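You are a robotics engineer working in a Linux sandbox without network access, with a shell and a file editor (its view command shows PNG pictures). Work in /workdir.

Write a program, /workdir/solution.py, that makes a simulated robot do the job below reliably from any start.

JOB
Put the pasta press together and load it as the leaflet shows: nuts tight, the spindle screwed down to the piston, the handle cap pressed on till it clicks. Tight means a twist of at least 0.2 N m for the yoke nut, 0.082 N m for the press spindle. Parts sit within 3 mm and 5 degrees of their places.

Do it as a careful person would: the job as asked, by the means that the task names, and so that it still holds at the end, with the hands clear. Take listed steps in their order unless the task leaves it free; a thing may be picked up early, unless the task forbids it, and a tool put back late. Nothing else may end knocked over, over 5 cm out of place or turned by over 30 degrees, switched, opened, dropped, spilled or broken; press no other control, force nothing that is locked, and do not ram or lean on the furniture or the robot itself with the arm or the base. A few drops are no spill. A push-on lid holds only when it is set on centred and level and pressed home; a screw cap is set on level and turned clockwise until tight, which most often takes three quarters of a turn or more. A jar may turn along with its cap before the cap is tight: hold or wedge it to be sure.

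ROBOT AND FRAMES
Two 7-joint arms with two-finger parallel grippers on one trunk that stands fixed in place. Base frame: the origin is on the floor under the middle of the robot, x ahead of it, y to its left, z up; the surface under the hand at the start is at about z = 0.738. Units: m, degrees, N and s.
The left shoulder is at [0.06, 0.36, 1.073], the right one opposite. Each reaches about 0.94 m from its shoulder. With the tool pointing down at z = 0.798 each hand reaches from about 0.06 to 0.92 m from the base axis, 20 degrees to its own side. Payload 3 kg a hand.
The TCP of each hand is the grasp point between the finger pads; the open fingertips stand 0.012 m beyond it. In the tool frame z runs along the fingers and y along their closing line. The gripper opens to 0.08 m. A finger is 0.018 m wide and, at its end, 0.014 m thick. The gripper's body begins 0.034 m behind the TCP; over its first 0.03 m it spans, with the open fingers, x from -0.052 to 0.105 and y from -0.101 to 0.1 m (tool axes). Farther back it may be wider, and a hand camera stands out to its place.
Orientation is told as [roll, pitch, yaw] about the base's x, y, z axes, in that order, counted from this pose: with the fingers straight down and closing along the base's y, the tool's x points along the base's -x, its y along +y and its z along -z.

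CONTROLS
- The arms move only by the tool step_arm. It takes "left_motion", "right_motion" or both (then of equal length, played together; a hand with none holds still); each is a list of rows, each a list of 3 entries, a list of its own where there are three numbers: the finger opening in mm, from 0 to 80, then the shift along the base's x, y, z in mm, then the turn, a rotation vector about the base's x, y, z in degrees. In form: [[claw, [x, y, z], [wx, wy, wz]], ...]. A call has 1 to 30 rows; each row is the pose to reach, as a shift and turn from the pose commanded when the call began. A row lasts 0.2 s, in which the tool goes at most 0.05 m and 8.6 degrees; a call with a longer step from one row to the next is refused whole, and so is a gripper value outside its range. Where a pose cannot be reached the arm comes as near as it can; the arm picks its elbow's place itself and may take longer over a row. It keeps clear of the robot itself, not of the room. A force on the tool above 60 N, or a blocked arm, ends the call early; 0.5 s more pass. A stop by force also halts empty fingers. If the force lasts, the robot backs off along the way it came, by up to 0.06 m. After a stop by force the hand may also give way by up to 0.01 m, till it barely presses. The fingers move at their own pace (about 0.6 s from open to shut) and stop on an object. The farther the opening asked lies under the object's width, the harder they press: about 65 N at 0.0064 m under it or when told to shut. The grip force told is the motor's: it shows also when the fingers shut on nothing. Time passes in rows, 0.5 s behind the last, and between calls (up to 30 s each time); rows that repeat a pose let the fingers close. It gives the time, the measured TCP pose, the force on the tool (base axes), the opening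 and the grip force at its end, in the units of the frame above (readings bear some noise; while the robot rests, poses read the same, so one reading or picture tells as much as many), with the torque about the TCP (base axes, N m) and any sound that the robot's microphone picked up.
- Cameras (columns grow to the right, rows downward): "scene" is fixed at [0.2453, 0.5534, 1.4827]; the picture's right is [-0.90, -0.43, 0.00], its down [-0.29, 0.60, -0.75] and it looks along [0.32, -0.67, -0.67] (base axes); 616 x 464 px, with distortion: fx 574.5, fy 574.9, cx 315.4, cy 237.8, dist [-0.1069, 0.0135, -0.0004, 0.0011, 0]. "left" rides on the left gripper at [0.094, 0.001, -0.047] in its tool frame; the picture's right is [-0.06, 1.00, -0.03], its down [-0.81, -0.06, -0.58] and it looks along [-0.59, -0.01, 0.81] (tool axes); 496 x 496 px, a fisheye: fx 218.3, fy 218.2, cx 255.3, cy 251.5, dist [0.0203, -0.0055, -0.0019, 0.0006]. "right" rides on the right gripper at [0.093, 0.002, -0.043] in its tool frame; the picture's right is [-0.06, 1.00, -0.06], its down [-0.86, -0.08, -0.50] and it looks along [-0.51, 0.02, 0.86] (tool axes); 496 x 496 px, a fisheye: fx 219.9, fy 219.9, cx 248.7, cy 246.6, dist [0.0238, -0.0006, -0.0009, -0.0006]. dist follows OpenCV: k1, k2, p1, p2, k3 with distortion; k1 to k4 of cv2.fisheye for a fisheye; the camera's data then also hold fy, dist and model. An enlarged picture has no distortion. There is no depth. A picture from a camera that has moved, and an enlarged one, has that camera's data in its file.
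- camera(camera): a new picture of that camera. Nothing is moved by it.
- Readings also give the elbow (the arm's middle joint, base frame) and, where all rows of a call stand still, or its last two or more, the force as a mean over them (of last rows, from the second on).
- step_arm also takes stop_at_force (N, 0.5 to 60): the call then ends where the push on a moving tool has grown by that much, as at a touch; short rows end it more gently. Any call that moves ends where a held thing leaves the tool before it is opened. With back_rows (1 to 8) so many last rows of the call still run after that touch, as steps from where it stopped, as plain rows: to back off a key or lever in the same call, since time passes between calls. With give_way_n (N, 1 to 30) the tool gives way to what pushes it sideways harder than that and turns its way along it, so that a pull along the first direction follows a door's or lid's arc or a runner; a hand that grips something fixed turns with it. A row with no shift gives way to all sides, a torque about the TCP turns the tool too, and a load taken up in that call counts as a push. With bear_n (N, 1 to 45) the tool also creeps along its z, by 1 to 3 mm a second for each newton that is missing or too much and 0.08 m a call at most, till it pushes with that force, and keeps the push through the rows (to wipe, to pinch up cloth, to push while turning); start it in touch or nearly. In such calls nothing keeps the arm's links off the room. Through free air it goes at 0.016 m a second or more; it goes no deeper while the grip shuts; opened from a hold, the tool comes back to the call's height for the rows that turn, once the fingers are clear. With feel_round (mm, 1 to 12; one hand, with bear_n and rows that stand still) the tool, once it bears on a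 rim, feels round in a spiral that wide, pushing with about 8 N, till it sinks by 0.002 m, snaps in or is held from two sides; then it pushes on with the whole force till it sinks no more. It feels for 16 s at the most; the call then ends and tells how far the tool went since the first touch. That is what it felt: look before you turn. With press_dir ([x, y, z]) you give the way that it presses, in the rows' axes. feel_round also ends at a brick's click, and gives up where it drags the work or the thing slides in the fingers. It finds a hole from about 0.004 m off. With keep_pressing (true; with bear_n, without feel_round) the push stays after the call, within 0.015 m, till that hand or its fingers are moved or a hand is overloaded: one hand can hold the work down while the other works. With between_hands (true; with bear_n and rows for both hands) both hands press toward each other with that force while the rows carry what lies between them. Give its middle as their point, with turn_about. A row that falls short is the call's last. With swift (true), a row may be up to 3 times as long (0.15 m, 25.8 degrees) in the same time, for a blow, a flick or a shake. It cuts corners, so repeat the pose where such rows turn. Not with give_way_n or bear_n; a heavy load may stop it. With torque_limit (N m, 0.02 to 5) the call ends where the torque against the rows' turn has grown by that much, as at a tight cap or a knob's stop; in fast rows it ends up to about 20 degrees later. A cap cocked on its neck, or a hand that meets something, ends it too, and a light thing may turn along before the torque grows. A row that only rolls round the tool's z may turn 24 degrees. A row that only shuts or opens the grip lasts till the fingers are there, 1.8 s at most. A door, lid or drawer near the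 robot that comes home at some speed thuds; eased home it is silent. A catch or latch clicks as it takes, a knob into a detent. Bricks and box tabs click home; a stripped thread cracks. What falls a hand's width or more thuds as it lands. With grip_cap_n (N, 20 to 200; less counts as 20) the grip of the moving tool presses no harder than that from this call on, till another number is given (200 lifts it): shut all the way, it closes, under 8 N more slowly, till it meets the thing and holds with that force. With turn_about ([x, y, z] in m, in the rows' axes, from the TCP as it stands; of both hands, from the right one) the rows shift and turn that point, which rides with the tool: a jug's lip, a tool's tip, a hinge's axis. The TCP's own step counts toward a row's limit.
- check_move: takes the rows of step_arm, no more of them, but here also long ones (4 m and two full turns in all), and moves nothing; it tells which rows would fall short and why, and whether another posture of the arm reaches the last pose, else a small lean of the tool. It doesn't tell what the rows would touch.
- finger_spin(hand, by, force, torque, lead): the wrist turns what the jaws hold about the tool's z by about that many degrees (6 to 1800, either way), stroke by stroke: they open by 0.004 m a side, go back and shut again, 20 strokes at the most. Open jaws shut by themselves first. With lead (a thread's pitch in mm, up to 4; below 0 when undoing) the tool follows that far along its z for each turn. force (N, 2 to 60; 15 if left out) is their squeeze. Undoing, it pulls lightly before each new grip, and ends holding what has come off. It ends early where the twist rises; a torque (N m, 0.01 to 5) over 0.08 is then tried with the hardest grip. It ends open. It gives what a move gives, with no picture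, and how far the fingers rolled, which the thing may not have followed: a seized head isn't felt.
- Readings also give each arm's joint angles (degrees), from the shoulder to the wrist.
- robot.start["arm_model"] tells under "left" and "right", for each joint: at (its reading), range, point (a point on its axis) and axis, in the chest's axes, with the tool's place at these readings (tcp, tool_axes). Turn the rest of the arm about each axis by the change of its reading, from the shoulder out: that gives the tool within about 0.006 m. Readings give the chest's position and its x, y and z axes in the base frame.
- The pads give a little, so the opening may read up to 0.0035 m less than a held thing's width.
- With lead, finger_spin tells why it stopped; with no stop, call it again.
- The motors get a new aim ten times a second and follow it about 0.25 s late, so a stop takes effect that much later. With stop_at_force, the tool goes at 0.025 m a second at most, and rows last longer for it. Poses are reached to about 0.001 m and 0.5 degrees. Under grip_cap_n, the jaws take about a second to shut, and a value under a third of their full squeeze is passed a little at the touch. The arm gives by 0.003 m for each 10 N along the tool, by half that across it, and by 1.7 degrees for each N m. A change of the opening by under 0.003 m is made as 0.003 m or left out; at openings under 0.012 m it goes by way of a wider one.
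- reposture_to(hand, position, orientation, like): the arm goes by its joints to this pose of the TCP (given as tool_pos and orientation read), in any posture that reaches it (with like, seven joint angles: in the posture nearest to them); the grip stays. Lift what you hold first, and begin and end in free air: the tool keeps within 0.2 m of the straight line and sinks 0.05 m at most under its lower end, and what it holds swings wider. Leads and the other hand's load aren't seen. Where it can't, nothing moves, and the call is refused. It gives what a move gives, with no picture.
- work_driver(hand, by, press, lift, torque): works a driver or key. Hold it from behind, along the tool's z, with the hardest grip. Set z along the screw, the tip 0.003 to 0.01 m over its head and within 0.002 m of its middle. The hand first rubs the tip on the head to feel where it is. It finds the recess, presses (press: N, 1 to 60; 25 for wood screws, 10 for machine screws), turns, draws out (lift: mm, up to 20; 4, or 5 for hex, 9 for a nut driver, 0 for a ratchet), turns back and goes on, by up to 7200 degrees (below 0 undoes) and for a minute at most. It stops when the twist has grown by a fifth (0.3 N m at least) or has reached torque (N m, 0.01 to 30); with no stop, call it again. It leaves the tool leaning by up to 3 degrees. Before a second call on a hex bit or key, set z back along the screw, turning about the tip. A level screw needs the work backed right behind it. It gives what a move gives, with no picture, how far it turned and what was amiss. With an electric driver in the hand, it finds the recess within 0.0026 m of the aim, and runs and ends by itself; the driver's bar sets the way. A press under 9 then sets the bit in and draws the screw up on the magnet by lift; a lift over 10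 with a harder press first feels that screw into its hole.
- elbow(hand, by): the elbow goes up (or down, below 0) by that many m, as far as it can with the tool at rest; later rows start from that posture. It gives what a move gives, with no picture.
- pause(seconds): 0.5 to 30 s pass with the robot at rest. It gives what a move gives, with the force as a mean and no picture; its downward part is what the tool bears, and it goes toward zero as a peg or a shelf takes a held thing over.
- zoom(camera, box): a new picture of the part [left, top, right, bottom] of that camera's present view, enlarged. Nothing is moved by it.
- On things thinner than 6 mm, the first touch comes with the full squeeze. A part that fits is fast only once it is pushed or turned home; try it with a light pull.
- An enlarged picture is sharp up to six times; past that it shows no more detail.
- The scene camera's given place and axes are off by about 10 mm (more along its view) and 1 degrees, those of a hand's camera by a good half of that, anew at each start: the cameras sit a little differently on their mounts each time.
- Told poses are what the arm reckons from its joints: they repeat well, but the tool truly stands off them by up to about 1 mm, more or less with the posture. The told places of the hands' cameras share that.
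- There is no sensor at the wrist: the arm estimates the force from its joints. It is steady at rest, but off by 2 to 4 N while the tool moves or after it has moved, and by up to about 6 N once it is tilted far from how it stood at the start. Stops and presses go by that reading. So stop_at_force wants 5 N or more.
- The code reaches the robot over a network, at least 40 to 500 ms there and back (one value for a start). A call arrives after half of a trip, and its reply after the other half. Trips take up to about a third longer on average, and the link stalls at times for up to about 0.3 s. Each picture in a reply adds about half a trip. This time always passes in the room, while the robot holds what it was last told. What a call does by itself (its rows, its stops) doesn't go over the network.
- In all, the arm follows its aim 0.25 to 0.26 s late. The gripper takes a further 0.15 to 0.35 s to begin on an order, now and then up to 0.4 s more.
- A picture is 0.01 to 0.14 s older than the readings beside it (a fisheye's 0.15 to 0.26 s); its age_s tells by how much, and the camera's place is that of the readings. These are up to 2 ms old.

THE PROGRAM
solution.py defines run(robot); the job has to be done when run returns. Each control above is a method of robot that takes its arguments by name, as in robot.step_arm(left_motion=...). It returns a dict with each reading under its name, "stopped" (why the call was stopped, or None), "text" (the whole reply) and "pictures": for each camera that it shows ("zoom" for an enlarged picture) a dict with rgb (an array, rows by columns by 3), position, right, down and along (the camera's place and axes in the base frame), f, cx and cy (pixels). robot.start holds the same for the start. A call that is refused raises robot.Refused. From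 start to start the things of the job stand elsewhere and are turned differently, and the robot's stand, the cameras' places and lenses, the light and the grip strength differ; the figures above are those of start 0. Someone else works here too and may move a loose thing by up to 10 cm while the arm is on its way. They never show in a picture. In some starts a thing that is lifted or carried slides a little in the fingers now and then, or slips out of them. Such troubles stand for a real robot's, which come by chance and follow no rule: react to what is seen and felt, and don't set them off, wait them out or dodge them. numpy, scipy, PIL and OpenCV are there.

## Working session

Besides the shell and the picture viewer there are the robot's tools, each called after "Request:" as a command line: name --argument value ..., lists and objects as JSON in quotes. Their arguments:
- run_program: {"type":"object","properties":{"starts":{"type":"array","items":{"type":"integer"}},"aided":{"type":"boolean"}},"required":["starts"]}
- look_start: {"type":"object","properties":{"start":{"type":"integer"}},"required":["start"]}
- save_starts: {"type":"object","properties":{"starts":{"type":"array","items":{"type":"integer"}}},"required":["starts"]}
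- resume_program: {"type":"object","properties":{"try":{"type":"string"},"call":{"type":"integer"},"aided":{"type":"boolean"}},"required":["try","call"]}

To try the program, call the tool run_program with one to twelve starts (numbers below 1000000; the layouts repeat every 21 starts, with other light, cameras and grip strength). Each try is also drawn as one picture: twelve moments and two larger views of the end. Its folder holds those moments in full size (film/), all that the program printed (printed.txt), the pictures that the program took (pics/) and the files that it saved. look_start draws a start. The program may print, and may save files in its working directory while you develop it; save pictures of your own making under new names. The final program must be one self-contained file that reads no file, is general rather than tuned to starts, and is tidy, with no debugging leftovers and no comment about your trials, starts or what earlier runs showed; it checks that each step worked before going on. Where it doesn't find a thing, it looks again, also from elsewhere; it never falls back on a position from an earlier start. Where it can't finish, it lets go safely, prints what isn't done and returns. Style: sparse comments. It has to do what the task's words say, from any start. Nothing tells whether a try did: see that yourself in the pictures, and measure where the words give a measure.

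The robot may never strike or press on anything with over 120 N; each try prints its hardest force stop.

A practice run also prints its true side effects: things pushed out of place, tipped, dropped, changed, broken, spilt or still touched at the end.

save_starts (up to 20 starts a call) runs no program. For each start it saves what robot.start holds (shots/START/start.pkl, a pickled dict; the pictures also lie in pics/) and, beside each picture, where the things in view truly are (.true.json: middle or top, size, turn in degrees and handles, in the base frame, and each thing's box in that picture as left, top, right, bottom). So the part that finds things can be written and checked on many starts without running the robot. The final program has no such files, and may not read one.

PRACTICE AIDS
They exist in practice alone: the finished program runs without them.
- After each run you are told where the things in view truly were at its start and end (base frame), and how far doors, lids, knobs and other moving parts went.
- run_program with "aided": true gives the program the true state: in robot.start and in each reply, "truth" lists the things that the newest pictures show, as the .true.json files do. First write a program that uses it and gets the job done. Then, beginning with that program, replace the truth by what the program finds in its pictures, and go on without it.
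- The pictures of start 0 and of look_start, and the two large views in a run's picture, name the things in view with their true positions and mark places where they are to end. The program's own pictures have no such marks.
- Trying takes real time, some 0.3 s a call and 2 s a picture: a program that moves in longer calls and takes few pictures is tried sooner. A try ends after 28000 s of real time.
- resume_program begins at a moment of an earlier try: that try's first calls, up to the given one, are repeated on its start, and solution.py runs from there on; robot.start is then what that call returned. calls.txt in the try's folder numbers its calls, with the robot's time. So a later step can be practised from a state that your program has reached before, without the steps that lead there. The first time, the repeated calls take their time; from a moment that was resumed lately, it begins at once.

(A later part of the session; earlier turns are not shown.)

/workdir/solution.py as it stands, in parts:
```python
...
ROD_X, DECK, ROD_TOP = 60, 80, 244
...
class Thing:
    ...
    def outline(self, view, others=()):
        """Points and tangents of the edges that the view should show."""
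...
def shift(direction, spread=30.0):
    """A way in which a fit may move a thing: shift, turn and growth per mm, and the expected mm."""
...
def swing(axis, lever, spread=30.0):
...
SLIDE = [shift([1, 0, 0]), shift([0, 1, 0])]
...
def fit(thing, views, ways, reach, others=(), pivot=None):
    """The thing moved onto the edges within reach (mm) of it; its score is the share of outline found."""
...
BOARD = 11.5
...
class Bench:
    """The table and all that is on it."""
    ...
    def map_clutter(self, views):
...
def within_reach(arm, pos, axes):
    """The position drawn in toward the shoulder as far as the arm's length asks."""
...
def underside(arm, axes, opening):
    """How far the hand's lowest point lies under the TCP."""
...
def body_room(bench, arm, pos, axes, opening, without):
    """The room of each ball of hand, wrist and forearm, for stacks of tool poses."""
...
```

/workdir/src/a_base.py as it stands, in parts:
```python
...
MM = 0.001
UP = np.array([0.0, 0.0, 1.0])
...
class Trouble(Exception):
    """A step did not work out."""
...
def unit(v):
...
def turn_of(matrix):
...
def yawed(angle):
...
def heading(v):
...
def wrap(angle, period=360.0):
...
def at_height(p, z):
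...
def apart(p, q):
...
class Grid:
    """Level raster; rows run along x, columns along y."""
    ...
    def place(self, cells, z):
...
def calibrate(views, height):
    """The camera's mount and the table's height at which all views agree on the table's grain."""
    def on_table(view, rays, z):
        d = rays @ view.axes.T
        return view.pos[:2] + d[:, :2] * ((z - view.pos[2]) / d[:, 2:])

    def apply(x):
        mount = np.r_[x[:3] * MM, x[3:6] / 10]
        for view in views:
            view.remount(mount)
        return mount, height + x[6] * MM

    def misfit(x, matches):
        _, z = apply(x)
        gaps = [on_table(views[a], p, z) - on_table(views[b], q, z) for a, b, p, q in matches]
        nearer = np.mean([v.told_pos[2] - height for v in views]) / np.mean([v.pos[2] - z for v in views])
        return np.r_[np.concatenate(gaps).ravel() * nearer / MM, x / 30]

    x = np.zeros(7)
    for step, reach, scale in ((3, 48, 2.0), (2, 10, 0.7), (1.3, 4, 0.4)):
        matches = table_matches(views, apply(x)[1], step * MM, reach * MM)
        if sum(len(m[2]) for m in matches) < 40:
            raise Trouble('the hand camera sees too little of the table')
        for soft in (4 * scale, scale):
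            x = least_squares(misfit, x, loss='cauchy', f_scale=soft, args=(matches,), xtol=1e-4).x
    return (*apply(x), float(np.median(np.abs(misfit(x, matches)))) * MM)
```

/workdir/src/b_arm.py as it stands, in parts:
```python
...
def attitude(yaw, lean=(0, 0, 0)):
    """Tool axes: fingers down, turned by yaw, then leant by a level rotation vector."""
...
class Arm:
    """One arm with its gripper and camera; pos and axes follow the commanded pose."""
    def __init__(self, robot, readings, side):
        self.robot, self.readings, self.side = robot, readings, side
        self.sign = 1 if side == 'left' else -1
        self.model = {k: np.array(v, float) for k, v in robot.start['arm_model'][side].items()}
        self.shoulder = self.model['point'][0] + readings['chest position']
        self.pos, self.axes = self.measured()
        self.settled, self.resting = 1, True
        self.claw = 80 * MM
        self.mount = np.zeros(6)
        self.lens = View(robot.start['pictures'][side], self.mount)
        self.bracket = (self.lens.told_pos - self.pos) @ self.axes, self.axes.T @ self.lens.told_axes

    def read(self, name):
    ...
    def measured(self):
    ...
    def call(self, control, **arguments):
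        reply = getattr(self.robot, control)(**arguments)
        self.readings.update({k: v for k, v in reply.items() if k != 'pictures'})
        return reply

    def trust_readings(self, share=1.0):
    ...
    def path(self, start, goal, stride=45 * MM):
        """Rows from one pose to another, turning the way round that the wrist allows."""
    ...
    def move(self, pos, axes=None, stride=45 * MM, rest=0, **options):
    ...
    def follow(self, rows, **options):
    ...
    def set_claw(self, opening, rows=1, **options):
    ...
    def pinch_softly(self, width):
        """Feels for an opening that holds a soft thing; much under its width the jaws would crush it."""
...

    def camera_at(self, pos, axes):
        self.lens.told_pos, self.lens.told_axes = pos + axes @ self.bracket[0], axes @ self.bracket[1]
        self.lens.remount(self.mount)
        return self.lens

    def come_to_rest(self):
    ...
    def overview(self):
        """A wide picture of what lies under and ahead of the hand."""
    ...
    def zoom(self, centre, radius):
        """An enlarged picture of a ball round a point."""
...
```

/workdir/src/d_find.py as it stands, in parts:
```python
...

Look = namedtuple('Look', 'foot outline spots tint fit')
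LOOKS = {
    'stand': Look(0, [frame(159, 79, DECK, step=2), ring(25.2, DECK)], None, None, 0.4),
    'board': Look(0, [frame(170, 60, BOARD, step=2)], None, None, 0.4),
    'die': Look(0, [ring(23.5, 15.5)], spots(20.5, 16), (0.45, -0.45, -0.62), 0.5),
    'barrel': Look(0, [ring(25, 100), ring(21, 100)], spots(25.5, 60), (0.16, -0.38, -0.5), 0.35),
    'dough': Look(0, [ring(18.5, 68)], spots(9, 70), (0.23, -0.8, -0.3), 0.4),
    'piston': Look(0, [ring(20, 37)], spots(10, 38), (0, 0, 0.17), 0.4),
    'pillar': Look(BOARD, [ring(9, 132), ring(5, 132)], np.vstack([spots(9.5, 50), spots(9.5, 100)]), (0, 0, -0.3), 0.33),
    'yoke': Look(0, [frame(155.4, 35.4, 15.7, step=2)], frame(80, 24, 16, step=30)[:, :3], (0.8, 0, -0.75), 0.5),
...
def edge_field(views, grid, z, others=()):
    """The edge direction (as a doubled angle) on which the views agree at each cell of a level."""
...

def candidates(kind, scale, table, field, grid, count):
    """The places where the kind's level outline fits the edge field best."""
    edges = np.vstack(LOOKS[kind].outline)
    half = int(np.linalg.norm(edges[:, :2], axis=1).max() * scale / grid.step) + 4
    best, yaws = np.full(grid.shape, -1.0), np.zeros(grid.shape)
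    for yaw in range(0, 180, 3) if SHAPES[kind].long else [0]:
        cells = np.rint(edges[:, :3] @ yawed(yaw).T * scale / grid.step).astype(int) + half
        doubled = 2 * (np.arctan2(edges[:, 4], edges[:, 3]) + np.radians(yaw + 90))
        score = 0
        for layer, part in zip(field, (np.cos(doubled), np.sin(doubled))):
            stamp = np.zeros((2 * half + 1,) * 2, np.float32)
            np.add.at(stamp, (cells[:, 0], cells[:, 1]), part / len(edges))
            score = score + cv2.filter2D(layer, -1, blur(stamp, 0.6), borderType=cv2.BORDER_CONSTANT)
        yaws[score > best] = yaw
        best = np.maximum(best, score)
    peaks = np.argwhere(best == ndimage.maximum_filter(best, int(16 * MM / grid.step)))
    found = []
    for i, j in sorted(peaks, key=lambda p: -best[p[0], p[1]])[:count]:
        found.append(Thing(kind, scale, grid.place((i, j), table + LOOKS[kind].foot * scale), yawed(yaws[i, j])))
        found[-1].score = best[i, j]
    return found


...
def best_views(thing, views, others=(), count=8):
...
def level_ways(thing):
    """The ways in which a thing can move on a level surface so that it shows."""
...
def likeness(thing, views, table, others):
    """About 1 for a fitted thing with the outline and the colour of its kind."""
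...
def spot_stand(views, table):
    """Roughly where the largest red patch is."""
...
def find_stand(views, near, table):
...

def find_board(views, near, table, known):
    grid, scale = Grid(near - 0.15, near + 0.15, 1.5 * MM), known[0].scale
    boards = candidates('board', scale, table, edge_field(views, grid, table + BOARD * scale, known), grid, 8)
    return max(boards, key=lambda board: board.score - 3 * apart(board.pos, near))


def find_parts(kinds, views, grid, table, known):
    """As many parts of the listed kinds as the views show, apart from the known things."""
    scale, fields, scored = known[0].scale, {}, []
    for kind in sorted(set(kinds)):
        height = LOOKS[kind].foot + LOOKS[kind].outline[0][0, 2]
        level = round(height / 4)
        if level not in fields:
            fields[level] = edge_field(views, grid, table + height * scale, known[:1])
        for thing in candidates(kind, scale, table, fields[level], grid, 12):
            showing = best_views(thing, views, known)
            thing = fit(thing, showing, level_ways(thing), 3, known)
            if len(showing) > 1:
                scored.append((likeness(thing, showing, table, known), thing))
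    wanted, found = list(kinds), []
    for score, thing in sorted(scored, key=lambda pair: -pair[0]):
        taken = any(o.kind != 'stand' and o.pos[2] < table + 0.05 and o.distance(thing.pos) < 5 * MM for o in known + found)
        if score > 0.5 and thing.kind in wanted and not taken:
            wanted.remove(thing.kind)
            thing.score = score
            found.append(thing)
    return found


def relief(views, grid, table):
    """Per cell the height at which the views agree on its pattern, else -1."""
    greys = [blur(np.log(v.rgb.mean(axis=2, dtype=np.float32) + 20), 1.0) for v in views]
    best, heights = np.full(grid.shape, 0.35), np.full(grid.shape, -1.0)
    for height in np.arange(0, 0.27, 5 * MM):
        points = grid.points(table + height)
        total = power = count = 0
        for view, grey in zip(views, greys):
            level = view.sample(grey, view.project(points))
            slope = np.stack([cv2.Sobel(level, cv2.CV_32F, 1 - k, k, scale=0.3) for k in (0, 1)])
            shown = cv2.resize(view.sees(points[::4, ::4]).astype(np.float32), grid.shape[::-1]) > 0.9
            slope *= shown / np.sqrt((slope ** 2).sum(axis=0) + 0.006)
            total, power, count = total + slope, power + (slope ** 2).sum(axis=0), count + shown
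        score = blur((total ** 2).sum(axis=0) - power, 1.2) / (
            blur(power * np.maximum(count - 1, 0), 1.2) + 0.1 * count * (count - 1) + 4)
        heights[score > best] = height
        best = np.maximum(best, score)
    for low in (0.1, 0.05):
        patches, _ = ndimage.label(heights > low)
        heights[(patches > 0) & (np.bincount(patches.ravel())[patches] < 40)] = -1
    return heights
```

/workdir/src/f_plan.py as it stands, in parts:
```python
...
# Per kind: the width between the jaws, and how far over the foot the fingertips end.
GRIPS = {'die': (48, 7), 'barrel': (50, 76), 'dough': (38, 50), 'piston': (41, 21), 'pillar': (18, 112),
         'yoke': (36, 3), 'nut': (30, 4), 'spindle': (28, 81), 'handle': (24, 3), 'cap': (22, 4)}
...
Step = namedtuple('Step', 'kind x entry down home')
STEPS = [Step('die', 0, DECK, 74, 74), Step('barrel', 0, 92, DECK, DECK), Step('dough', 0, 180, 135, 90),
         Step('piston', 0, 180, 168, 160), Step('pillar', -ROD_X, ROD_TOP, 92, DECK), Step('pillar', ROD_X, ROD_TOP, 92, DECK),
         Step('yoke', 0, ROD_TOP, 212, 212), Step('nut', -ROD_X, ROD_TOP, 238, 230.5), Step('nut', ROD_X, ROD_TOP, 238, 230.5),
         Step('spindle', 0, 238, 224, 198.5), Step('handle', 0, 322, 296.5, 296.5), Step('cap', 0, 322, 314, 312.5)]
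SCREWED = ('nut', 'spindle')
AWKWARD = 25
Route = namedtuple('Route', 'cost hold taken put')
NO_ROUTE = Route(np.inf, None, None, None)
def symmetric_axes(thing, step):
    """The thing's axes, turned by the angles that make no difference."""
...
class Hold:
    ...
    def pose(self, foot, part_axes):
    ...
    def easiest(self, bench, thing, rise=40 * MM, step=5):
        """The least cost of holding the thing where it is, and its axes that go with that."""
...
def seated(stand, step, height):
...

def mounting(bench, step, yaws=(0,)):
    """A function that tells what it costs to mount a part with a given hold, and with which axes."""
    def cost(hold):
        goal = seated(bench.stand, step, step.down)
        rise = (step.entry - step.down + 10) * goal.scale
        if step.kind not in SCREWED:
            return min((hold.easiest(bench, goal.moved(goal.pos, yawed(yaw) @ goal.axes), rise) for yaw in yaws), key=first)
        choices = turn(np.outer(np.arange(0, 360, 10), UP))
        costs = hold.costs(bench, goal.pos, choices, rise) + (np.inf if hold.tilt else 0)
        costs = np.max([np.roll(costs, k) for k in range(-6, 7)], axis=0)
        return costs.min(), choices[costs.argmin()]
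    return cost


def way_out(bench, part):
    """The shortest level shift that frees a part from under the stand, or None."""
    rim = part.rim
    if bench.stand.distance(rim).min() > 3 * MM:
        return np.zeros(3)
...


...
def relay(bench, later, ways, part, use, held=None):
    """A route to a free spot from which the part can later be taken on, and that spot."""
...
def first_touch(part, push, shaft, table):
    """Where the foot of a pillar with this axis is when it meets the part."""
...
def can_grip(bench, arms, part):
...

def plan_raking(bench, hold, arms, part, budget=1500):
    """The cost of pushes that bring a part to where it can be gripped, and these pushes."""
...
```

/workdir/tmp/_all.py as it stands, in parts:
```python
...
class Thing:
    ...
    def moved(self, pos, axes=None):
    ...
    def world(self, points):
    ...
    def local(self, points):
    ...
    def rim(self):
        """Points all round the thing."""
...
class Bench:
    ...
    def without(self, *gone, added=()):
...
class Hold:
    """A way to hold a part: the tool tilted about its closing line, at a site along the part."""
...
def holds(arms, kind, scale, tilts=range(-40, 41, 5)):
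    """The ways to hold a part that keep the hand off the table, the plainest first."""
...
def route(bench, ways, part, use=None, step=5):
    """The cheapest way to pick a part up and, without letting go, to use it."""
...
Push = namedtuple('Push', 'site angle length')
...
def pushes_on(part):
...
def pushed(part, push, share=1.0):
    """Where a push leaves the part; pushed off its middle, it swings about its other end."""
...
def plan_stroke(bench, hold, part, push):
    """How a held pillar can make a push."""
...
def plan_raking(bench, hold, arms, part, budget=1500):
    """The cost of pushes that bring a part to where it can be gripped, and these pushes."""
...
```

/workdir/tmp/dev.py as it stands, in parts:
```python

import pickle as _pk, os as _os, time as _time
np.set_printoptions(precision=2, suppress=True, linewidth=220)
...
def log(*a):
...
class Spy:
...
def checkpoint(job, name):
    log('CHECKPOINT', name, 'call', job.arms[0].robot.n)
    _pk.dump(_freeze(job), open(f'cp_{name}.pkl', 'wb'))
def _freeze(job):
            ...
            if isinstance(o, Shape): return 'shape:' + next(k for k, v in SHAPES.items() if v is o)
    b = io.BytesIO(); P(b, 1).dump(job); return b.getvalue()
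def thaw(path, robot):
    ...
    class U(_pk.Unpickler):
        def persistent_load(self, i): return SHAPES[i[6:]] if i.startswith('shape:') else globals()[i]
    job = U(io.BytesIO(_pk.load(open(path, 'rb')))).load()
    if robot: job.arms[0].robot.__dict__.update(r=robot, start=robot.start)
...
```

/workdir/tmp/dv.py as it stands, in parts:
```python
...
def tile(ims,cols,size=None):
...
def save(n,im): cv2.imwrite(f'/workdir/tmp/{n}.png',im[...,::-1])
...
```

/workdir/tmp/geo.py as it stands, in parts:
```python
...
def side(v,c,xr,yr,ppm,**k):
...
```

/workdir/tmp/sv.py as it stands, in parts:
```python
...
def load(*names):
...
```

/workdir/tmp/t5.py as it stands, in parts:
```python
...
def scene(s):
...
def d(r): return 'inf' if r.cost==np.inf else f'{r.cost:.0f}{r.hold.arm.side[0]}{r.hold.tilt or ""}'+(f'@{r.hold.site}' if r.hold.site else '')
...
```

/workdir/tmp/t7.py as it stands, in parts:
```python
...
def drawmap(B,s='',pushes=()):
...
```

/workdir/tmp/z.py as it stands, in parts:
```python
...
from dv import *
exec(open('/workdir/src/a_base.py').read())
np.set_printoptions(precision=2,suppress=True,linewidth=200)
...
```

```bash
cd /workdir/tmp; cat > t8.py <<'EOF'
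from t7 import *
def one(a):
    s,k,tl=a
    B,arms=scene(s); t=[t for t in B.parts if t.kind=='handle'][0]; L=B.without(*B.parts); h=Hold(arms[k],'pillar',t.scale,tl); t1=time.time()
    c,P=plan_raking(L,h,arms,t); u=t; o=[]
    for p in P: u=pushed(u,p); o.append((p.site,p.angle,*B.stand.local(u.pos)[:2].round().astype(int).tolist(),round(wrap(u.yaw-B.stand.yaw,180))))
    return a,c,o,round(time.time()-t1), d(route(L,holds(arms,'handle',t.scale),u))
if __name__=='__main__':
    for r in Pool(2).imap(one,[(2,k,tl) for k in (0,1) for tl in (25,-25,35,-35)]+[(8,1,0),(7,1,0)]): print(*r,flush=True)
EOF
export OMP_NUM_THREADS=1 OPENBLAS_NUM_THREADS=1; timeout 570 python t8.py
```

```text
(2, 0, 25) inf [] 52 inf
(2, 0, -25) inf [] 52 inf
(2, 0, 35) inf [] 63 inf
(2, 0, -35) inf [] 54 inf
(2, 1, 25) inf [] 46 inf
(2, 1, -25) inf [] 6 inf
(2, 1, 35) inf [] 57 inf
(2, 1, -35) inf [] 54 inf
(8, 1, 0) 122.73185398123249 [(0, 90, -31, -117, 52), (-62, 90, -23, -125, 41), (-62, 90, -16, -134, 30), (-62, 90, -11, -145, 20), (0, 180, 23, -133, 20), (0, 180, 57, -120, 20), (0, 180, 91, -108, 20)] 24 14l@-68
(7, 1, 0) 111.6486062773906 [(0, 180, 76, -81, -17), (0, 180, 109, -91, -17), (0, 180, 142, -101, -17), (0, 180, 175, -112, -17), (62, 270, 179, -101, -28), (62, 270, 185, -92, -38)] 12 15l20
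```

```bash
cd /workdir/tmp; cat > t8.py <<'EOF'
from t7 import *
B,arms=scene(2); t=[t for t in B.parts if t.kind=='handle'][0]; L=B.without(*B.parts); st=B.stand
print(st.local(t.pos),wrap(t.yaw-st.yaw),st.yaw)
H=[Hold(a,'pillar',t.scale,tl) for a in arms for tl in (0,20,-20,35,-35)]
def show(u):
    print(st.local(u.pos)[:2].round(),round(wrap(u.yaw-st.yaw)),d(route(L,holds(arms,'handle',t.scale),u)))
    for p in pushes_on(u):
        if p.length>0.02: print('   ',p[:2],[f'{h.arm.side[0]}{h.tilt}:{c:.0f}' for h in H if (c:=plan_stroke(L,h,u,p).cost)<np.inf])
show(t)
for y,yaw in ((-75,0),(-100,15),(-120,0)):
    for x in (-50,0,50,100):
        u=t.moved(st.world([x,y,0]),yawed(st.yaw+yaw)); p=Push(0,0,0.034)
        print(x,y,yaw,d(route(L,holds(arms,'handle',t.scale),u)),[f'{h.arm.side[0]}{h.tilt}:{c:.0f}' for h in H if (c:=plan_stroke(L,h,u,p).cost)<np.inf])
EOF
export OMP_NUM_THREADS=1 OPENBLAS_NUM_THREADS=1; timeout 570 python t8.py | sed "s/'//g"
```

```text
[-44.544 -93.62   -0.648] 29.837862111934896 102.16213788806509
[-45. -94.] 30 inf
    (0, 0) []
    (0, 90) []
    (0, 180) [l0:14, l20:13, l-20:13, l35:14, l-35:13]
    (0, 270) [l0:14, l20:15, l-20:16, l-35:13, r20:16, r35:19, r-35:19]
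    (62, 90) [l0:9, l20:10, l-20:11, l35:13, l-35:13]
    (62, 270) [l20:14, l-20:15, l35:17, l-35:15]
    (-62, 90) [r20:15, r-20:15, r35:15, r-35:15]
    (-62, 270) [r0:12, r20:14, r-20:12, r35:10, r-35:11]
-50 -75 0 inf [l20:20, l35:20, r0:10, r20:9, r-20:8, r35:9, r-35:7]
0 -75 0 inf [l0:19, r0:27, r20:14, r-20:13, r35:16, r-35:12]
50 -75 0 26l35@68 [l0:12, l20:11, l-20:19, l35:19]
100 -75 0 14l@-68 [l0:9, l20:10, l-20:10, l35:12, l-35:11]
-50 -100 15 inf [r0:14, r20:10, r-20:11, r35:10, r-35:11]
0 -100 15 inf [r20:16, r35:16, r-35:16]
50 -100 15 28l40@68 [l0:14, l20:9, l-20:17, l35:14, l-35:13]
100 -100 15 16l-5@-68 [l0:9, l20:6, l-20:8, l35:8, l-35:9]
-50 -120 0 inf [r0:12, r20:8, r-20:10, r35:8, r-35:9]
0 -120 0 inf [r0:13, r20:14, r-20:13, r35:13, r-35:13]
50 -120 0 inf [l0:12, l20:9, l-20:14, l-35:11]
100 -120 0 inf [l0:8, l20:6, l-20:7, l35:9, l-35:9]
```

```bash
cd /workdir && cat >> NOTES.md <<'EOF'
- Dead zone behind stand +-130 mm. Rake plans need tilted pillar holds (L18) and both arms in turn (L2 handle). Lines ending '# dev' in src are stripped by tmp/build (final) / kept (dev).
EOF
python - <<'EOF'
s=open('src/f_plan.py').read()
s=s[:s.index("def plan_raking")]+'''def plan_raking(bench, arms, part, rakes, budget):
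    """Holds of a pillar and pushes that bring a part to where it can be gripped; rakes tells what each hold costs."""
    order = itertools.count()
    queue, reached = [], set()

    def note(plans, here, push):
        sideways = abs(bench.stand.local(pushed(here, push).pos)[0])
        guess = min(plans.values(), key=first)[0] + 0.7 * max(0, 160 - sideways)
        heapq.heappush(queue, (guess, next(order), plans, here, push))

    for push in pushes_on(part):
        note({hold: (cost, []) for hold, cost in rakes.items()}, part, push)
    while queue and budget:
        plans, here, push = heapq.heappop(queue)[2:]
        there = pushed(here, push)
        cell = (*np.rint((there.pos - part.pos)[:2] / (13 * MM)), round(there.yaw / 9))
        if cell in reached:
            continue
        budget -= 1
        least, cheapest = min(plans.values(), key=first)
        onward = {}
        for hold, plan in plans.items():
            cost, strokes = min(plan, (least + REGRIP, cheapest), key=first)
            onward[hold] = (cost + 8 + plan_stroke(bench, hold, here, push).cost, strokes + [(hold, push)])
        least, cheapest = min(onward.values(), key=first)
        if least < np.inf:
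            if can_grip(bench, arms, there):
                return cheapest
            reached.add(cell)
            for push in pushes_on(there):
                note(onward, there, push)
    return None


def raking_works(bench, arms, part, plan):
    for hold, push in plan:
        if plan_stroke(bench, hold, part, push).cost == np.inf:
            return False
        part = pushed(part, push)
    return can_grip(bench, arms, part)


def hindrances(bench, arms, part, plan, movable):
    """Those of the movable parts that have to go before a part can be raked out and gripped."""
    gone = list(movable)
    for other in sorted(movable, key=lambda o: -apart(o.pos, part.pos)):
        rest = [o for o in gone if o is not other]
        if raking_works(bench.without(*rest), arms, part, plan):
            gone = rest
    return gone
'''
s=s.replace("AWKWARD = 25\n","AWKWARD, REGRIP = 25, 35\n")
s=s.replace("'piston': (41, 21)","'piston': (41, 23.5)")
s=s.replace("Step('piston', 0, 180, 168, 160)","Step('piston', 0, 180, 160.5, 160)")
a=s.index("def mounting("); b=s.index("def way_out")
s=s[:a]+'''def mounting(bench, step):
    """A function that tells what it costs to mount a part with a given hold, and with which axes."""
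    goal = seated(bench.stand, step, step.down)
    rise = (step.entry - step.down + 12) * goal.scale
    goals = [(0, goal)]
    if step.kind == 'handle':
        square = next(part for part in bench.parts if part.kind == 'spindle')
        goals = [(extra, goal.moved(goal.pos, yawed(extra) @ square.axes)) for extra in (0, 90)]

    @functools.cache
    def cost(hold):
        if step.kind not in SCREWED:
            ways = [(extra, *hold.easiest(bench, there, rise)) for extra, there in goals]
            return min(((extra + least, axes) for extra, least, axes in ways), key=first)
        if hold.tilt:
            return np.inf, None
        choices = symmetric_axes(goal, 10)
        costs = hold.costs(bench, goal.pos, choices, rise)
        swept = np.max([np.roll(costs, k) for k in range(-6, 7)], axis=0)
        return swept.min(), choices[swept.argmin()]
    return cost


'''+s[b:]
open('src/f_plan.py','w').write(s)

s=open('src/d_find.py').read()
s=s.replace("Look = namedtuple('Look', 'foot outline spots tint fit')","Look = namedtuple('Look', 'outline spots tint fit')")
s=s.replace("Look(0, ","Look(").replace("Look(BOARD, ","Look(")
s=s.replace("def candidates(kind, scale, table, field, grid, count):","def candidates(kind, scale, foot, field, grid, count):")
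s=s.replace("table + LOOKS[kind].foot * scale","foot")
a=s.index("    for kind in sorted(set(kinds)):"); b=s.index("            showing = best_views(thing, views, known)")
s=s[:a]+'''    for kind, foot in itertools.product(sorted(set(kinds)), (0, BOARD)):
        if foot and kind not in ON_BOARD:
            continue
        height = foot + LOOKS[kind].outline[0][0, 2]
        level = round(height / 4)
        if level not in fields:
            fields[level] = edge_field(views, grid, table + height * scale, known[:1])
        for thing in candidates(kind, scale, table + foot * scale, fields[level], grid, 12):
'''+s[b:]
s=s.replace("taken = any(o.kind != 'stand' and o.pos[2] < table + 0.05 and o.distance(thing.pos) < 5 * MM for o in known + found)",
"taken = any(o.distance(thing.pos + 9 * MM * UP, beneath=False) < 5 * MM for o in known + found if o.kind != 'board')")
s=s.replace("Look = namedtuple","ON_BOARD = ('pillar', 'spindle')\nLook = namedtuple")
s=s.replace('''def relief(''','''def square_of(spindle, views):
    """The spindle, turned as its square drive shows."""
    turned = [spindle.moved(spindle.pos, spindle.axes @ yawed(yaw)) for yaw in range(0, 90, 5)]
    return max((fit(thing, views, [swing(thing.axes[:, 2], 8, 1)], 1) for thing in turned), key=lambda thing: thing.score)


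def relief(''')
open('src/d_find.py','w').write(s)

s=open('src/b_arm.py').read()
s=s.replace('''        self.claw = 80 * MM
        self.mount''','''        self.claw, self.heard = 80 * MM, ''
        self.mount''')
s=s.replace('''if k != 'pictures'})
''','''if k != 'pictures'})
        self.heard += str(reply.get('heard') or '')
''')
s=s.replace('''    def camera_at(''','''    def nudge(self, step):
        return self.move(self.pos + step, stride=2 * MM, rest=2, free=False)

    def press(self, depth, limit, till_click=False):
        """Presses down by depth, or as far as the limit of force allows, and takes the force off again."""
        start, asked = self.measured()[0], np.zeros(3)
        for _ in range(30):
            short, force = depth - (start - self.measured()[0])[2], self.read('contact_force')
            if short < 0.4 * MM or force[2] > limit or (till_click and self.clicked()):
                break
            step = at_height(0.15 * MM * force * (np.abs(force) > 2), -min(short, (5 if force[2] < limit - 12 else 2) * MM))
            asked += step
            if self.nudge(step)['stopped']:
                break
        slack = self.measured()[0] - start - asked
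        if self.read('contact_force')[2] > 3:
            self.move(self.pos + slack, stride=4 * MM, rest=3, free=False)
        self.trust_readings()

    def clicked(self):
        return 'snap' in self.heard or 'click' in self.heard

    def spin(self, angle, lead, torque):
        """Turns what lies between the fingers, and tells whether the twist rose to the torque."""
        reply = self.call('finger_spin', hand=self.side, by=angle, force=25, lead=lead, torque=torque)
        self.claw, self.resting = float(self.read('opening')), False
        self.trust_readings()
        return 'torque asked' in str(reply['stopped'])

    def camera_at(''')
open('src/b_arm.py','w').write(s)
EOF
cat > src/g_work.py <<'EOF'


# ---------------------------------------------------------------- looking, picking and carrying

# For the left hand: place against the stand, yaw and lean.
SURVEY = [(-0.20, 0.27, 0, (0, 0)), (-0.02, 0.30, -100, (15, 0)), (0.03, 0.25, -175, (0, 0)), (0.03, 0.06, -170, (0, 0)),
          (-0.10, 0.10, -90, (25, 0)), (-0.16, 0.10, -90, (-22, 0)), (-0.15, 0.05, 0, (0, 25)), (-0.20, 0.12, 0, (0, -15)),
          (-0.12, 0.10, 70, (0, 0))]
TOUCH = 7


class Worker:
    """Both arms at the bench: surveys it, and picks up, carries and sets down parts."""

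    def __init__(self, robot):
        readings = dict(robot.start)
        self.arms = tuple(Arm(robot, readings, side) for side in ('left', 'right'))
        self.arm = self.arms[0]
        self.bench = None
        self.mounted, self.astray = [], []
        self.load = self.hold = self.in_tool = None

    def loose(self, kind=None):
        return [p for p in self.bench.parts if p not in self.mounted and kind in (None, p.kind)]

    def others(self, *without):
        """What can hide a thing from the camera."""
        things = self.bench.without(self.load, *without).things
        return [t for t in things if t not in without] + ([self.carried()] if self.load and self.load not in without else [])

    def park(self, arm):
        rest = np.array([0.33, 0.5 * arm.sign, 1.15])
        if np.linalg.norm(arm.pos - rest) > 0.02:
            self.arm = arm
            self.travel(rest, attitude(0))

    def work_with(self, arm):
        for other in self.arms:
            if other is not arm:
                self.park(other)
        self.arm = arm

    def room_along(self, rows):
        pos, axes = (np.array(stack) for stack in zip(*rows))
        bench = self.bench.without(self.load)
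        room = body_room(bench, self.arm, pos, axes, 80 * MM).min()
        if self.load:
            room = min(room, bench.room(np.array([self.carried(row).rim for row in rows])).min())
        return room

    def travel(self, pos, axes):
        """Goes up, across at a height where nothing is in the way, and down."""
        arm = self.arm
        stride = (45 if not self.load else 15 if self.load.kind == 'dough' else 35) * MM
        heights = [max(arm.pos[2], pos[2])]
        if self.bench:
            hanging = max(underside(arm, a, 80 * MM) for a in (arm.axes, axes))
            if self.load:
                hanging = max(hanging, *(-self.carried((np.zeros(3), a)).rim[:, 2].min() for a in (arm.axes, axes)))
            floor = self.bench.table + hanging
            lowest = max(heights[0], floor + 0.15 * (apart(arm.pos, pos) > 0.07))
            heights = np.arange(lowest, max(lowest, floor + 0.38) + 0.01, 0.02)
        for height in heights:
            across = arm.path((at_height(arm.pos, height), arm.axes), (at_height(pos, height), axes), stride)
            across = [(within_reach(arm, p, a), a) for p, a in across]
            if not self.bench or self.room_along(across) > 22 * MM:
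                break
        up = arm.path((arm.pos, arm.axes), (at_height(arm.pos, height), arm.axes), stride)
        down = arm.path((at_height(pos, height), axes), (pos, axes), stride)
        self.expect_free(arm.follow([(within_reach(arm, p, a), a) for p, a in up + across + across[-1:] + down]))

    def expect_free(self, reply):
        if reply['stopped']:
            raise Trouble(f'the {self.arm.side} arm was stopped on its way')

    def feel(self, rows, force=TOUCH):
        """Follows rows until a touch, and tells whether there was one."""
        stopped = self.arm.follow(rows + rows[-1:] * 2, stop_at_force=force, free=False)['stopped']
        if 'left the tool' in str(stopped):
            raise Trouble('a part slipped out of the fingers')
        return bool(stopped)

    def rise(self, height, stride=10 * MM):
        arm = self.arm
        rows = arm.path((arm.pos, arm.axes), (arm.pos + height * UP, arm.axes), stride)
        self.expect_free(arm.follow([(within_reach(arm, p, a), a) for p, a in rows]))

    # Looking

    def look_down(self, pos, axes):
        while self.bench and self.room_along([(within_reach(self.arm, pos, axes), axes)]) < 30 * MM:
            pos = pos + 0.02 * UP
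        self.travel(pos, axes)

    def tour(self, arm, centre):
        self.work_with(arm)
        views = []
        for ahead, aside, yaw, lean in SURVEY:
            axes = attitude(arm.sign * yaw, (arm.sign * lean[0], lean[1], 0))
            self.look_down(centre + [ahead, arm.sign * aside, 0.345], axes)
            views.append(arm.overview())
        return views

    def circle(self, centre):
        """Pictures of a place on the table from all round."""
        if not self.load:
            self.work_with(min(self.arms, key=lambda arm: apart(arm.shoulder, centre) - 0.05 * (arm is self.arm)))
        views = []
        for yaw in self.arm.sign * np.array([60, -15, -95, -170]) + heading(centre - self.arm.shoulder):
            axes = attitude(yaw)
            self.look_down(centre + 0.02 * axes[:, 0] + 0.29 * UP, axes)
            views.append(self.arm.zoom(centre + 0.03 * UP, 0.19))
        return views

    def survey(self):
        centre = spot_stand([arm.lens for arm in self.arms], 0.738)
        views, heights = [], []
        for arm in self.arms:
            own = self.tour(arm, centre)
            arm.mount, height = calibrate(own, centre[2])
            views += own
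            heights.append(height)
        table = np.mean(heights)
        stand = find_stand(views, centre, table)
        if stand.score < 0.2:
            raise Trouble('the stand is nowhere to be seen')
        kinds = [step.kind for step in STEPS]
        for ahead, aside in ((0.08, 0), (0.05, 0.25), (0.05, -0.25), (-0.2, -0.2), (-0.2, 0.2), (None, None)):
            parts = find_parts(kinds, views, around(stand), table, [stand])
            if len(parts) == len(kinds):
                break
            if ahead is None:
                raise Trouble('some parts are nowhere to be seen')
            views += self.circle(stand.pos + (ahead, aside, 0.04))
        upright = [part for part in parts if part.kind in ON_BOARD]
        board = find_board(views, np.mean([part.pos for part in upright], axis=0), table, [stand] + upright)
        self.bench = Bench(table, stand, board, parts)
        self.bench.map_clutter(relief(views, self.bench.grid, table))
        log('SURVEY', table * 1e3, stand.pos * 1e3, stand.scale * 1e5, stand.score, [(t.kind, round(float(t.score), 2)) for t in parts])  # dev

    def sight(self, part, reach=6):
        """Corrects a part's place by a fresh picture, and tells whether it is there."""
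        view = self.arm.zoom(part.middle, part.reach + (14 + reach) * MM)
        seen = fit(part, [view], level_ways(part), reach, self.others(part))
        log('sight', part.kind, (seen.pos - part.pos)[:2] / MM, wrap(seen.yaw - part.yaw), seen.score, likeness(seen, [view], self.bench.table, self.others(part)))  # dev
        if seen.score < 0.55 * LOOKS[part.kind].fit:
            return False
        part.pos, part.axes = seen.pos, seen.axes
        return True

    def take_stock(self, views, grid):
        """Notes where the views show the loose parts now."""
        loose = [part for part in self.loose() if part is not self.load]
        found = find_parts([part.kind for part in loose], views, grid, self.bench.table, [self.bench.stand] + self.mounted)
        pairs = [(apart(part.pos, seen.pos), part, seen) for part in loose for seen in found if seen.kind == part.kind]
        for distance, part, seen in sorted(pairs, key=first):
            if part in loose and seen in found and (distance < 0.01 or part in self.astray or seen.score > 0.7):
                log('stock', part.kind, (seen.pos - part.pos) / MM, seen.score)  # dev
                part.pos, part.axes = seen.pos, seen.axes
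                loose.remove(part)
                found.remove(seen)
        self.astray = [part for part in self.astray if part in loose]

    def search(self):
        """Looks for the parts that are not where they were: close by, then all over the bench."""
        for part in list(self.astray):
            centre = at_height(part.pos, self.bench.table)
            views = self.circle(centre)
            self.take_stock(views, Grid(centre - 0.22, centre + 0.22, 1.5 * MM))
            for arm in self.arms:
                if part in self.astray and not self.load:
                    views += self.tour(arm, self.bench.stand.pos)
                    self.take_stock(views, around(self.bench.stand))
        if self.astray:
            raise Trouble(f'the {self.astray[0].kind} is nowhere to be seen')

    def miss(self, part):
        self.astray.append(part)
        raise Trouble(f'the {part.kind} is not where it was')

    # Holding

    def carried(self, pose=None):
        pos, axes = pose or self.arm.measured()
        return self.load.moved(pos + axes @ self.in_tool[0], axes @ self.in_tool[1])

    def note_grip(self, seen):
        pos, axes = self.arm.measured()
        self.in_tool = (seen.pos - pos) @ axes, axes.T @ seen.axes

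    def tool_for(self, foot, part_axes):
        """The tool's pose that brings the load to a place."""
        axes = part_axes @ self.in_tool[1].T
        return foot - axes @ self.in_tool[0], axes

    def rows_through(self, part_axes, *legs):
        """Rows that take the load's foot through places, each with its stride in mm."""
        rows = [(self.arm.pos, self.arm.axes)]
        for foot, stride in legs:
            rows += self.arm.path(rows[-1], self.tool_for(foot, part_axes), stride * MM)
        return rows[1:]

    def pick_up(self, part, way):
        hold, arm = way.hold, way.hold.arm
        log('PICK', part.kind, way.cost, arm.side, hold.tilt, hold.site, part.pos * 1e3)  # dev
        self.work_with(arm)
        part.axes = way.taken
        above = UP * (part.shape.height * part.scale - hold.point[2] + 35 * MM)
        pos, axes = hold.pose(part.pos, part.axes)
        arm.claw = 80 * MM if self.room_along([(pos + above, axes)]) > 5 * MM else hold.opening
        self.travel(pos + above, axes)
        if not self.sight(part):
            self.miss(part)
        pos, axes = hold.pose(part.pos, part.axes)
        arm.claw = hold.opening
        arm.move(within_reach(arm, pos + above, axes), axes, rest=3)
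        if self.feel(arm.path((arm.pos, arm.axes), (pos, axes), 5 * MM), 10) and arm.pos[2] > pos[2] + 2 * MM:
            self.miss(part)
        opening = arm.pinch_softly(hold.width) if part.kind == 'dough' else arm.set_claw(0, rows=5)
        log('opening', opening / MM, hold.width / MM)  # dev
        if not -5 * MM < opening - hold.width < 2.5 * MM:
            arm.set_claw(hold.opening, rows=3)
            self.miss(part)
        self.load, self.hold = part, hold
        self.note_grip(part)
        self.in_tool[0][1] *= 0.3
        out = way_out(self.bench.without(part), part)
        if out is not None and out.any():
            self.expect_free(arm.move(arm.pos + 3 * MM * UP))
            self.expect_free(arm.move(arm.pos + out, stride=6 * MM))
        self.rise(50 * MM, stride=6 * MM)

    def inspect_load(self):
        """Measures how the load sits in the fingers, and returns the pictures."""
        self.arm.come_to_rest()
        pos, axes = self.arm.measured()
        guess = self.carried()
        shape, side = guess.shape, axes[:, 1]
        spots = [(x, 0, 12) for x in (-55, 0, 55)] if shape.long else [(0, 0, z) for z in {10, max(10, shape.height - 20)}]
        views = [self.arm.zoom(guess.world(spot), (shape.breadth + 18) * guess.scale) for spot in spots]
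        lever = 0.6 * max(shape.height, shape.radius) + 20
        for reach, play in ((4, 1), (14, 4)):
            ways = [shift(unit(np.cross(side, UP)), 3 * play), shift(side, 1), shift(UP, 1.5 * play), swing(side, lever, 1.5 * play)]
            seen = fit(guess, views, ways, reach, self.others(self.load), pos)
            log('in hand', guess.kind, (seen.pos - guess.pos) @ axes / MM, (turn_of(seen.axes @ guess.axes.T) @ axes)[1], seen.score)  # dev
            if seen.score > 0.55 * LOOKS[guess.kind].fit:
                self.note_grip(seen)
                break
        return views

    def let_go(self):
        there = self.carried()
        part, self.load = self.load, None
        part.pos, part.axes = there.pos, yawed(there.yaw)
        self.arm.set_claw(self.hold.opening, rows=4)
        self.rise(max(25 * MM, part.shape.height * part.scale - self.hold.point[2] + 30 * MM))

    def set_down(self, there, axes):
        part = self.load
        log('SET DOWN', part.kind, there.pos * 1e3)  # dev
        self.travel(*self.tool_for(there.pos + 45 * MM * UP, axes))
        self.inspect_load()
        overshoot = (0.7 if part.kind == 'dough' else 4) * MM
        self.feel(self.rows_through(axes, (there.pos + 4 * MM * UP, 4), (there.pos - overshoot * UP, 1)), 6)
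        log('foot', (self.carried().pos - there.pos) / MM)  # dev
        if self.carried().pos[2] > there.pos[2] + 3 * MM:
            raise Trouble(f'the {part.kind} could not be set down')
        self.let_go()
        part.pos[2] = there.pos[2]
        if not self.sight(part):
            self.miss(part)
EOF
cat > src/h_job.py <<'EOF'


# ---------------------------------------------------------------- the job

# Per screwed part: the thread's pitch in mm, and twists in N m, of which the first that the pads can give is used.
THREADS = {'nut': (1.25, (0.3, 0.25, 0.21)), 'spindle': (6, (0.2, 0.15, 0.1))}
NUDGES = [(0, 0), (0, 0), (1.3, 0), (-1.3, 0), (0, 1.3), (0, -1.3), (1.8, 1.8), (-1.8, -1.8), (1.8, -1.8), (-1.8, 1.8)]
FIRM = 48


class Job(Worker):
    """Brings all parts within grasp, then mounts them in the leaflet's order."""

    def ways(self, part):
        return holds(self.arms, part.kind, part.scale)

    def awkwardness(self, part, bench=None):
        return route((bench or self.bench).without(part), self.ways(part), part).cost

    def outlook(self):
        """Per loose part: its step, and the bench as it will be by then."""
        bench, outlook = self.bench, {}
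        for step in STEPS[len(self.mounted):]:
            alike = [part for part in self.loose(step.kind) if part not in outlook]
            part = min(alike, key=lambda p: self.awkwardness(p, bench)) if len(alike) > 1 else alike[0]
            outlook[part] = step, bench.without(part)
            bench = bench.without(part, added=[seated(bench.stand, step, step.home)])
        return outlook

    def plan_relay(self, part):
        step, later = self.outlook()[part]
        held = self.hold if part is self.load else None
        return relay(self.bench.without(part), later, self.ways(part), part, mounting(later, step), held)

    def put_aside(self, part, plan=None):
        """Takes a part to a handier place on the table."""
        way, there = plan or self.plan_relay(part)
        if there is None:
            raise Trouble(f'the {part.kind} cannot be moved')
        if part is not self.load:
            self.pick_up(part, way)
        self.set_down(there, way.put)

    def fetch(self, parts, ways, use):
        """Picks up the handiest of the parts, by way of the table where that gives a better grip."""
        for relays in range(3):
            way, part = min(((route(self.bench.without(p), ways, p, use(p)), p) for p in parts), key=lambda pair: pair[0].cost)
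            if way.cost > 30:
                plan, moved = min(((relay(self.bench.without(p), self.bench.without(p), self.ways(p), p, use(p)), p)
                                   for p in parts), key=lambda pair: pair[0][0].cost)
                if plan[0].cost + 12 * (1 + relays) < way.cost:
                    self.put_aside(moved, plan)
                    continue
            if way.cost < np.inf:
                self.pick_up(part, way)
                return way
        raise Trouble(f'the {parts[0].kind} cannot be gripped where it is')

    # Raking parts out from behind the stand

    def push(self, part, push):
        arm = self.arm
        stroke = plan_stroke(self.bench.without(part, self.load), self.hold, part, push)
        shaft, gap = stroke.axes[:, 2], 5 * MM * unit(stroke.way)
        log('PUSH', part.kind, push, stroke.cost, heading(stroke.way), np.degrees(np.arccos(min(1, shaft[2]))))  # dev
        self.travel(*self.tool_for(stroke.start - gap + 0.09 * shaft, stroke.axes))
        self.inspect_load()
        if np.linalg.norm(turn_of(self.in_tool[1] @ self.hold.axes)) > 6:
            raise Trouble('the pillar has turned in the fingers')
        self.sight(part)
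        start = first_touch(part, push, shaft, self.bench.table)
        blocked = self.feel(self.rows_through(stroke.axes, (start - gap + 0.08 * shaft, 5), (start - gap, 5)))
        if not blocked:
            self.sight(part, reach=3)
            start = first_touch(part, push, shaft, self.bench.table)
            self.feel(self.rows_through(stroke.axes, (start - gap, 2), (start + stroke.way, 3)))
            there = pushed(part, push, np.clip((self.carried().pos - start) @ stroke.way / push.length ** 2, 0, 1))
            part.pos, part.axes = there.pos, there.axes
            arm.move(arm.pos - gap)
        seen = self.sight(part, reach=12)
        self.expect_free(arm.move(within_reach(arm, arm.pos + 0.09 * shaft, arm.axes), stride=12 * MM))
        if not (seen or self.sight(part, reach=12)):
            self.miss(part)

    def rakes(self, pillar):
        """What it costs to get the pillar into each hold that serves for raking."""
        ways = holds(self.arms, 'pillar', pillar.scale, (0, 18, -18))
        if self.load:
            return {hold: REGRIP * (hold is not self.hold) for hold in ways}
        return {hold: min(route(self.bench.without(pillar), [hold], pillar).cost, REGRIP) / 2 for hold in ways}

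    def rake_out(self, part, pillar, plan):
        for _ in range(20):
            hold, push = plan[0]
            if self.load and hold is not self.hold:
                self.put_aside(pillar)
            if not self.load:
                self.fetch([pillar], [hold], lambda _: lambda other: (0 if other.arm is hold.arm else np.inf, None))
            bench = self.bench.without(part, pillar)
            if plan_stroke(bench, hold, part, push).cost < np.inf:
                self.push(part, push)
            if self.awkwardness(part, bench) < AWKWARD - 2:
                break
            plan = plan[1:]
            if not plan or not raking_works(bench, self.arms, part, plan):
                plan = plan_raking(bench, self.arms, part, self.rakes(pillar), 300)
                log('REPLAN', plan and [(h.arm.side[0], h.tilt, *p[:2]) for h, p in plan])  # dev
            if not plan:
                break
        self.put_aside(pillar)

    def bring_within_grasp(self, part):
        """Does the next thing that helps to get at a part, and tells whether there was any."""
        if self.awkwardness(part) < AWKWARD:
            self.put_aside(part)
            return True
        movable = []
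        while more := [p for p in self.loose() if p not in movable and p is not part
                       and self.awkwardness(p, self.bench.without(*movable)) < AWKWARD]:
            movable += more
        bench, plan = self.bench.without(part), []
        pillar = min((p for p in movable if p.kind == 'pillar'), key=self.awkwardness, default=None)
        if not can_grip(bench.without(*movable), self.arms, part):
            if pillar is None:
                return False
            bench = bench.without(pillar)
            plan = (plan_raking(bench, self.arms, part, self.rakes(pillar), 60)
                    or plan_raking(bench.without(*movable), self.arms, part, self.rakes(pillar), 500))
            log('RAKE', part.kind, plan and [(h.arm.side[0], h.tilt, *p[:2]) for h, p in plan])  # dev
            if not plan:
                return False
        in_the_way = hindrances(bench, self.arms, part, plan, movable)
        for other in in_the_way:
            self.bring_within_grasp(other)
        if plan:
            self.rake_out(part, pillar, plan)
        return bool(plan or in_the_way)

    def prepare(self):
        """Moves the parts that no hand could grip once their turn has come."""
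        for _ in range(16):
            stuck = [part for part, (_, later) in self.outlook().items() if self.awkwardness(part, later) > AWKWARD]
            log('STUCK', [p.kind for p in stuck])  # dev
            if not any(self.bring_within_grasp(part) for part in sorted(stuck, key=self.awkwardness)):
                return

    # Mounting

    def line_up(self):
        """Measures the load and the stand in the same pictures, and returns the stand as this camera sees it."""
        stand = self.bench.stand
        views = self.inspect_load() + [self.arm.zoom(stand.world([0, 0, DECK]), 0.09)]
        seen = fit(stand, views, [shift([1, 0, 0], 2), shift([0, 1, 0], 2), swing(UP, 80, 1)], 2, self.others(stand))
        log('stand', (seen.pos - stand.pos)[:2] / MM, seen.yaw - stand.yaw, seen.score)  # dev
        return seen if seen.score > 0.25 else stand

    def height_of_load(self):
        return self.bench.stand.local(self.carried().pos)[2]

    def insert(self, step, axes):
        """Lowers the load into or onto its place, feeling round if it does not go."""
        self.travel(*self.tool_for(self.bench.stand.world([step.x, 0, step.entry + 12]), axes))
        for nudge in NUDGES:
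            stand = self.line_up()
            if step.kind == 'spindle':
                axes = self.turned_for_handle(step, axes)
            over, inside, near, end = (stand.world([step.x + nudge[0], nudge[1], z]) for z in (
                step.entry + 5, max(step.entry - 8, step.down), min(step.down + 5, step.entry - 8, step.entry),
                step.down - (0 if step.kind in ('dough', 'piston', 'pillar') else 5)))
            self.expect_free(self.arm.move(*self.tool_for(over, axes), stride=10 * MM, rest=2))
            self.arm.heard = ''
            self.feel(self.rows_through(axes, (inside, 1.2), (near, 5 if step.kind == 'pillar' else 2), (end, 1)))
            if step.kind == 'piston' and self.height_of_load() < step.entry - 1:
                self.arm.press((self.height_of_load() - step.down) * stand.scale, FIRM)
            log('foot', stand.local(self.carried().pos), step.down)  # dev
            if self.height_of_load() < step.down + {'piston': 14, 'pillar': 30, 'dough': 10}.get(step.kind, 2.5):
                return
            self.rise((step.entry + 12 - self.height_of_load()) * stand.scale, stride=5 * MM)
        raise Trouble(f'the {step.kind} does not go into its place')

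    def turned_for_handle(self, step, axes):
        """The spindle's axes at which its thread ends with the square in line with the yoke."""
        held = self.carried()
        square = square_of(held, [self.arm.zoom(held.world([0, 0, 106]), 20 * MM)])
        final = heading(axes[:, 0]) + square.yaw - held.yaw - 360 * 26 / THREADS[step.kind][0]
        log('square', wrap(square.yaw, 90), square.score, wrap(self.bench.stand.yaw - final, 90))  # dev
        return yawed(wrap(self.bench.stand.yaw - final, 90)) @ axes

    def gauge(self, step, height, reach=5):
        """The height at which a picture shows the step's part on the stand, or None."""
        guess = seated(self.bench.stand, step, height)
        if step.kind == 'handle':
            guess.axes = self.mounted[-1].axes
        top = guess.world([0, 0, max(guess.shape.height - 30, guess.shape.height / 2)])
        view = self.arm.zoom(top, min(guess.reach + 15 * MM, 0.06))
        ways = [shift(UP), shift([1, 0, 0], 0.3), shift([0, 1, 0], 0.3)] + [swing(UP, 80, 1)] * bool(guess.shape.long)
        seen = fit(guess, [view], ways, reach, [self.bench.stand] + self.mounted)
        log('gauge', step.kind, self.bench.stand.local(seen.pos), height, seen.score)  # dev
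        return self.bench.stand.local(seen.pos)[2] if seen.score > 0.55 * LOOKS[step.kind].fit else None

    def screw_down(self, step):
        arm, scale = self.arm, self.bench.stand.scale
        pitch, twists = THREADS[step.kind]
        pos, axes = arm.pos, arm.axes
        top = height = self.height_of_load()
        idle = 0
        while idle < 2 * len(twists):
            angle = int(np.clip(360 * (height - step.home) / pitch + 120, 120, 720 if pitch < 4 else 360))
            tight = arm.spin(angle, min(pitch, 4), twists[idle // 2])
            expected = max(step.home, height - pitch * angle / 360)
            seen = self.gauge(step, expected, reach=7) or expected
            idle += seen > height - 0.3
            height = seen
            if tight and height < step.home + 1.5:
                return
            if tight:
                raise Trouble(f'the {step.kind} is stuck on its thread')
            arm.claw = self.hold.opening
            arm.move(pos - (top - height) * scale * UP, axes, stride=5 * MM, rest=2)
        raise Trouble(f'the {step.kind} does not get tight')

    def press_home(self, part, step):
        """Presses on a part's top with the shut fingers."""
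        arm, hold = self.arm, Hold(self.arm, step.kind, part.scale, self.hold.tilt)
        axes = hold.easiest(self.bench.without(part), seated(self.bench.stand, step, step.home))[1] @ hold.axes
        pos = self.bench.stand.world([step.x, 0, step.home + 0.5 + part.shape.height]) - 12 * MM * axes[:, 2]
        arm.claw = 0
        self.travel(pos + 32 * MM * UP, axes)
        arm.set_claw(0, rows=4)
        self.feel(arm.path((arm.pos, arm.axes), (pos, axes), 1.5 * MM))
        arm.press(arm.measured()[0][2] - pos[2] + 3 * MM * (step.kind == 'cap'), FIRM + 4, till_click=step.kind == 'cap')
        self.rise(30 * MM)
        arm.set_claw(80 * MM, rows=3)

    def mount(self, step):
        parts = self.loose(step.kind)
        if min(map(self.awkwardness, parts)) == np.inf:
            self.prepare()
        way = self.fetch(parts, self.ways(parts[0]), lambda part: mounting(self.bench.without(part), step))
        part, arm = self.load, self.arm
        self.insert(step, way.put)
        if step.kind in SCREWED:
            self.screw_down(step)
        if step.kind == 'cap':
            arm.press(4 * MM, FIRM, till_click=True)
        self.let_go()
        height = self.check(part, step)
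        for _ in range(2):
            if (step.kind == 'piston' and height > step.home + 2) or (step.kind == 'cap' and not arm.clicked()):
                self.press_home(part, step)
                height = self.check(part, step)
        if abs(height - step.home) > 3 or (step.kind == 'cap' and not arm.clicked()):
            raise Trouble(f'the {step.kind} is not home')
        part.pos = seated(self.bench.stand, step, step.home).pos
        if step.kind == 'spindle':
            view = arm.zoom(part.world([0, 0, 104]), 26 * MM)
            square = square_of(fit(part, [view], SLIDE + [shift(UP, 0.5)], 3), [view])
            part.axes = yawed(self.bench.stand.yaw + wrap(square.yaw - self.bench.stand.yaw, 90))
            log('square ends', wrap(square.yaw - self.bench.stand.yaw, 90), square.score)  # dev
        self.mounted.append(part)

    def check(self, part, step):
        """The height at which the part sits now that it is let go."""
        if step.kind == 'dough':
            return step.down if self.gauge(step, step.down) else step.home
        for _ in range(3):
            for guess in (step.home, self.bench.stand.local(part.pos)[2]):
                if height := self.gauge(step, guess):
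                    return height
            self.rise(25 * MM)
        self.miss(part)

    # Seeing it through

    def recover(self):
        """Gets the hand empty and in free air, and finds what went astray."""
        arm = self.arm
        arm.trust_readings()
        if self.load and abs(arm.read('opening') - self.hold.width) > 6 * MM:
            self.load.pos = at_height(self.carried().pos, self.bench.table)
            self.astray.append(self.load)
            self.load = None
        if self.load:
            self.put_aside(self.load)
        arm.set_claw(max(arm.claw, 40 * MM), rows=3)
        self.rise(60 * MM)
        arm.claw = 80 * MM
        self.search()

    def persist(self, action, *arguments):
        for attempts_left in range(5, -1, -1):
            try:
                if attempts_left < 5:
                    self.recover()
                return action(*arguments)
            except Trouble:
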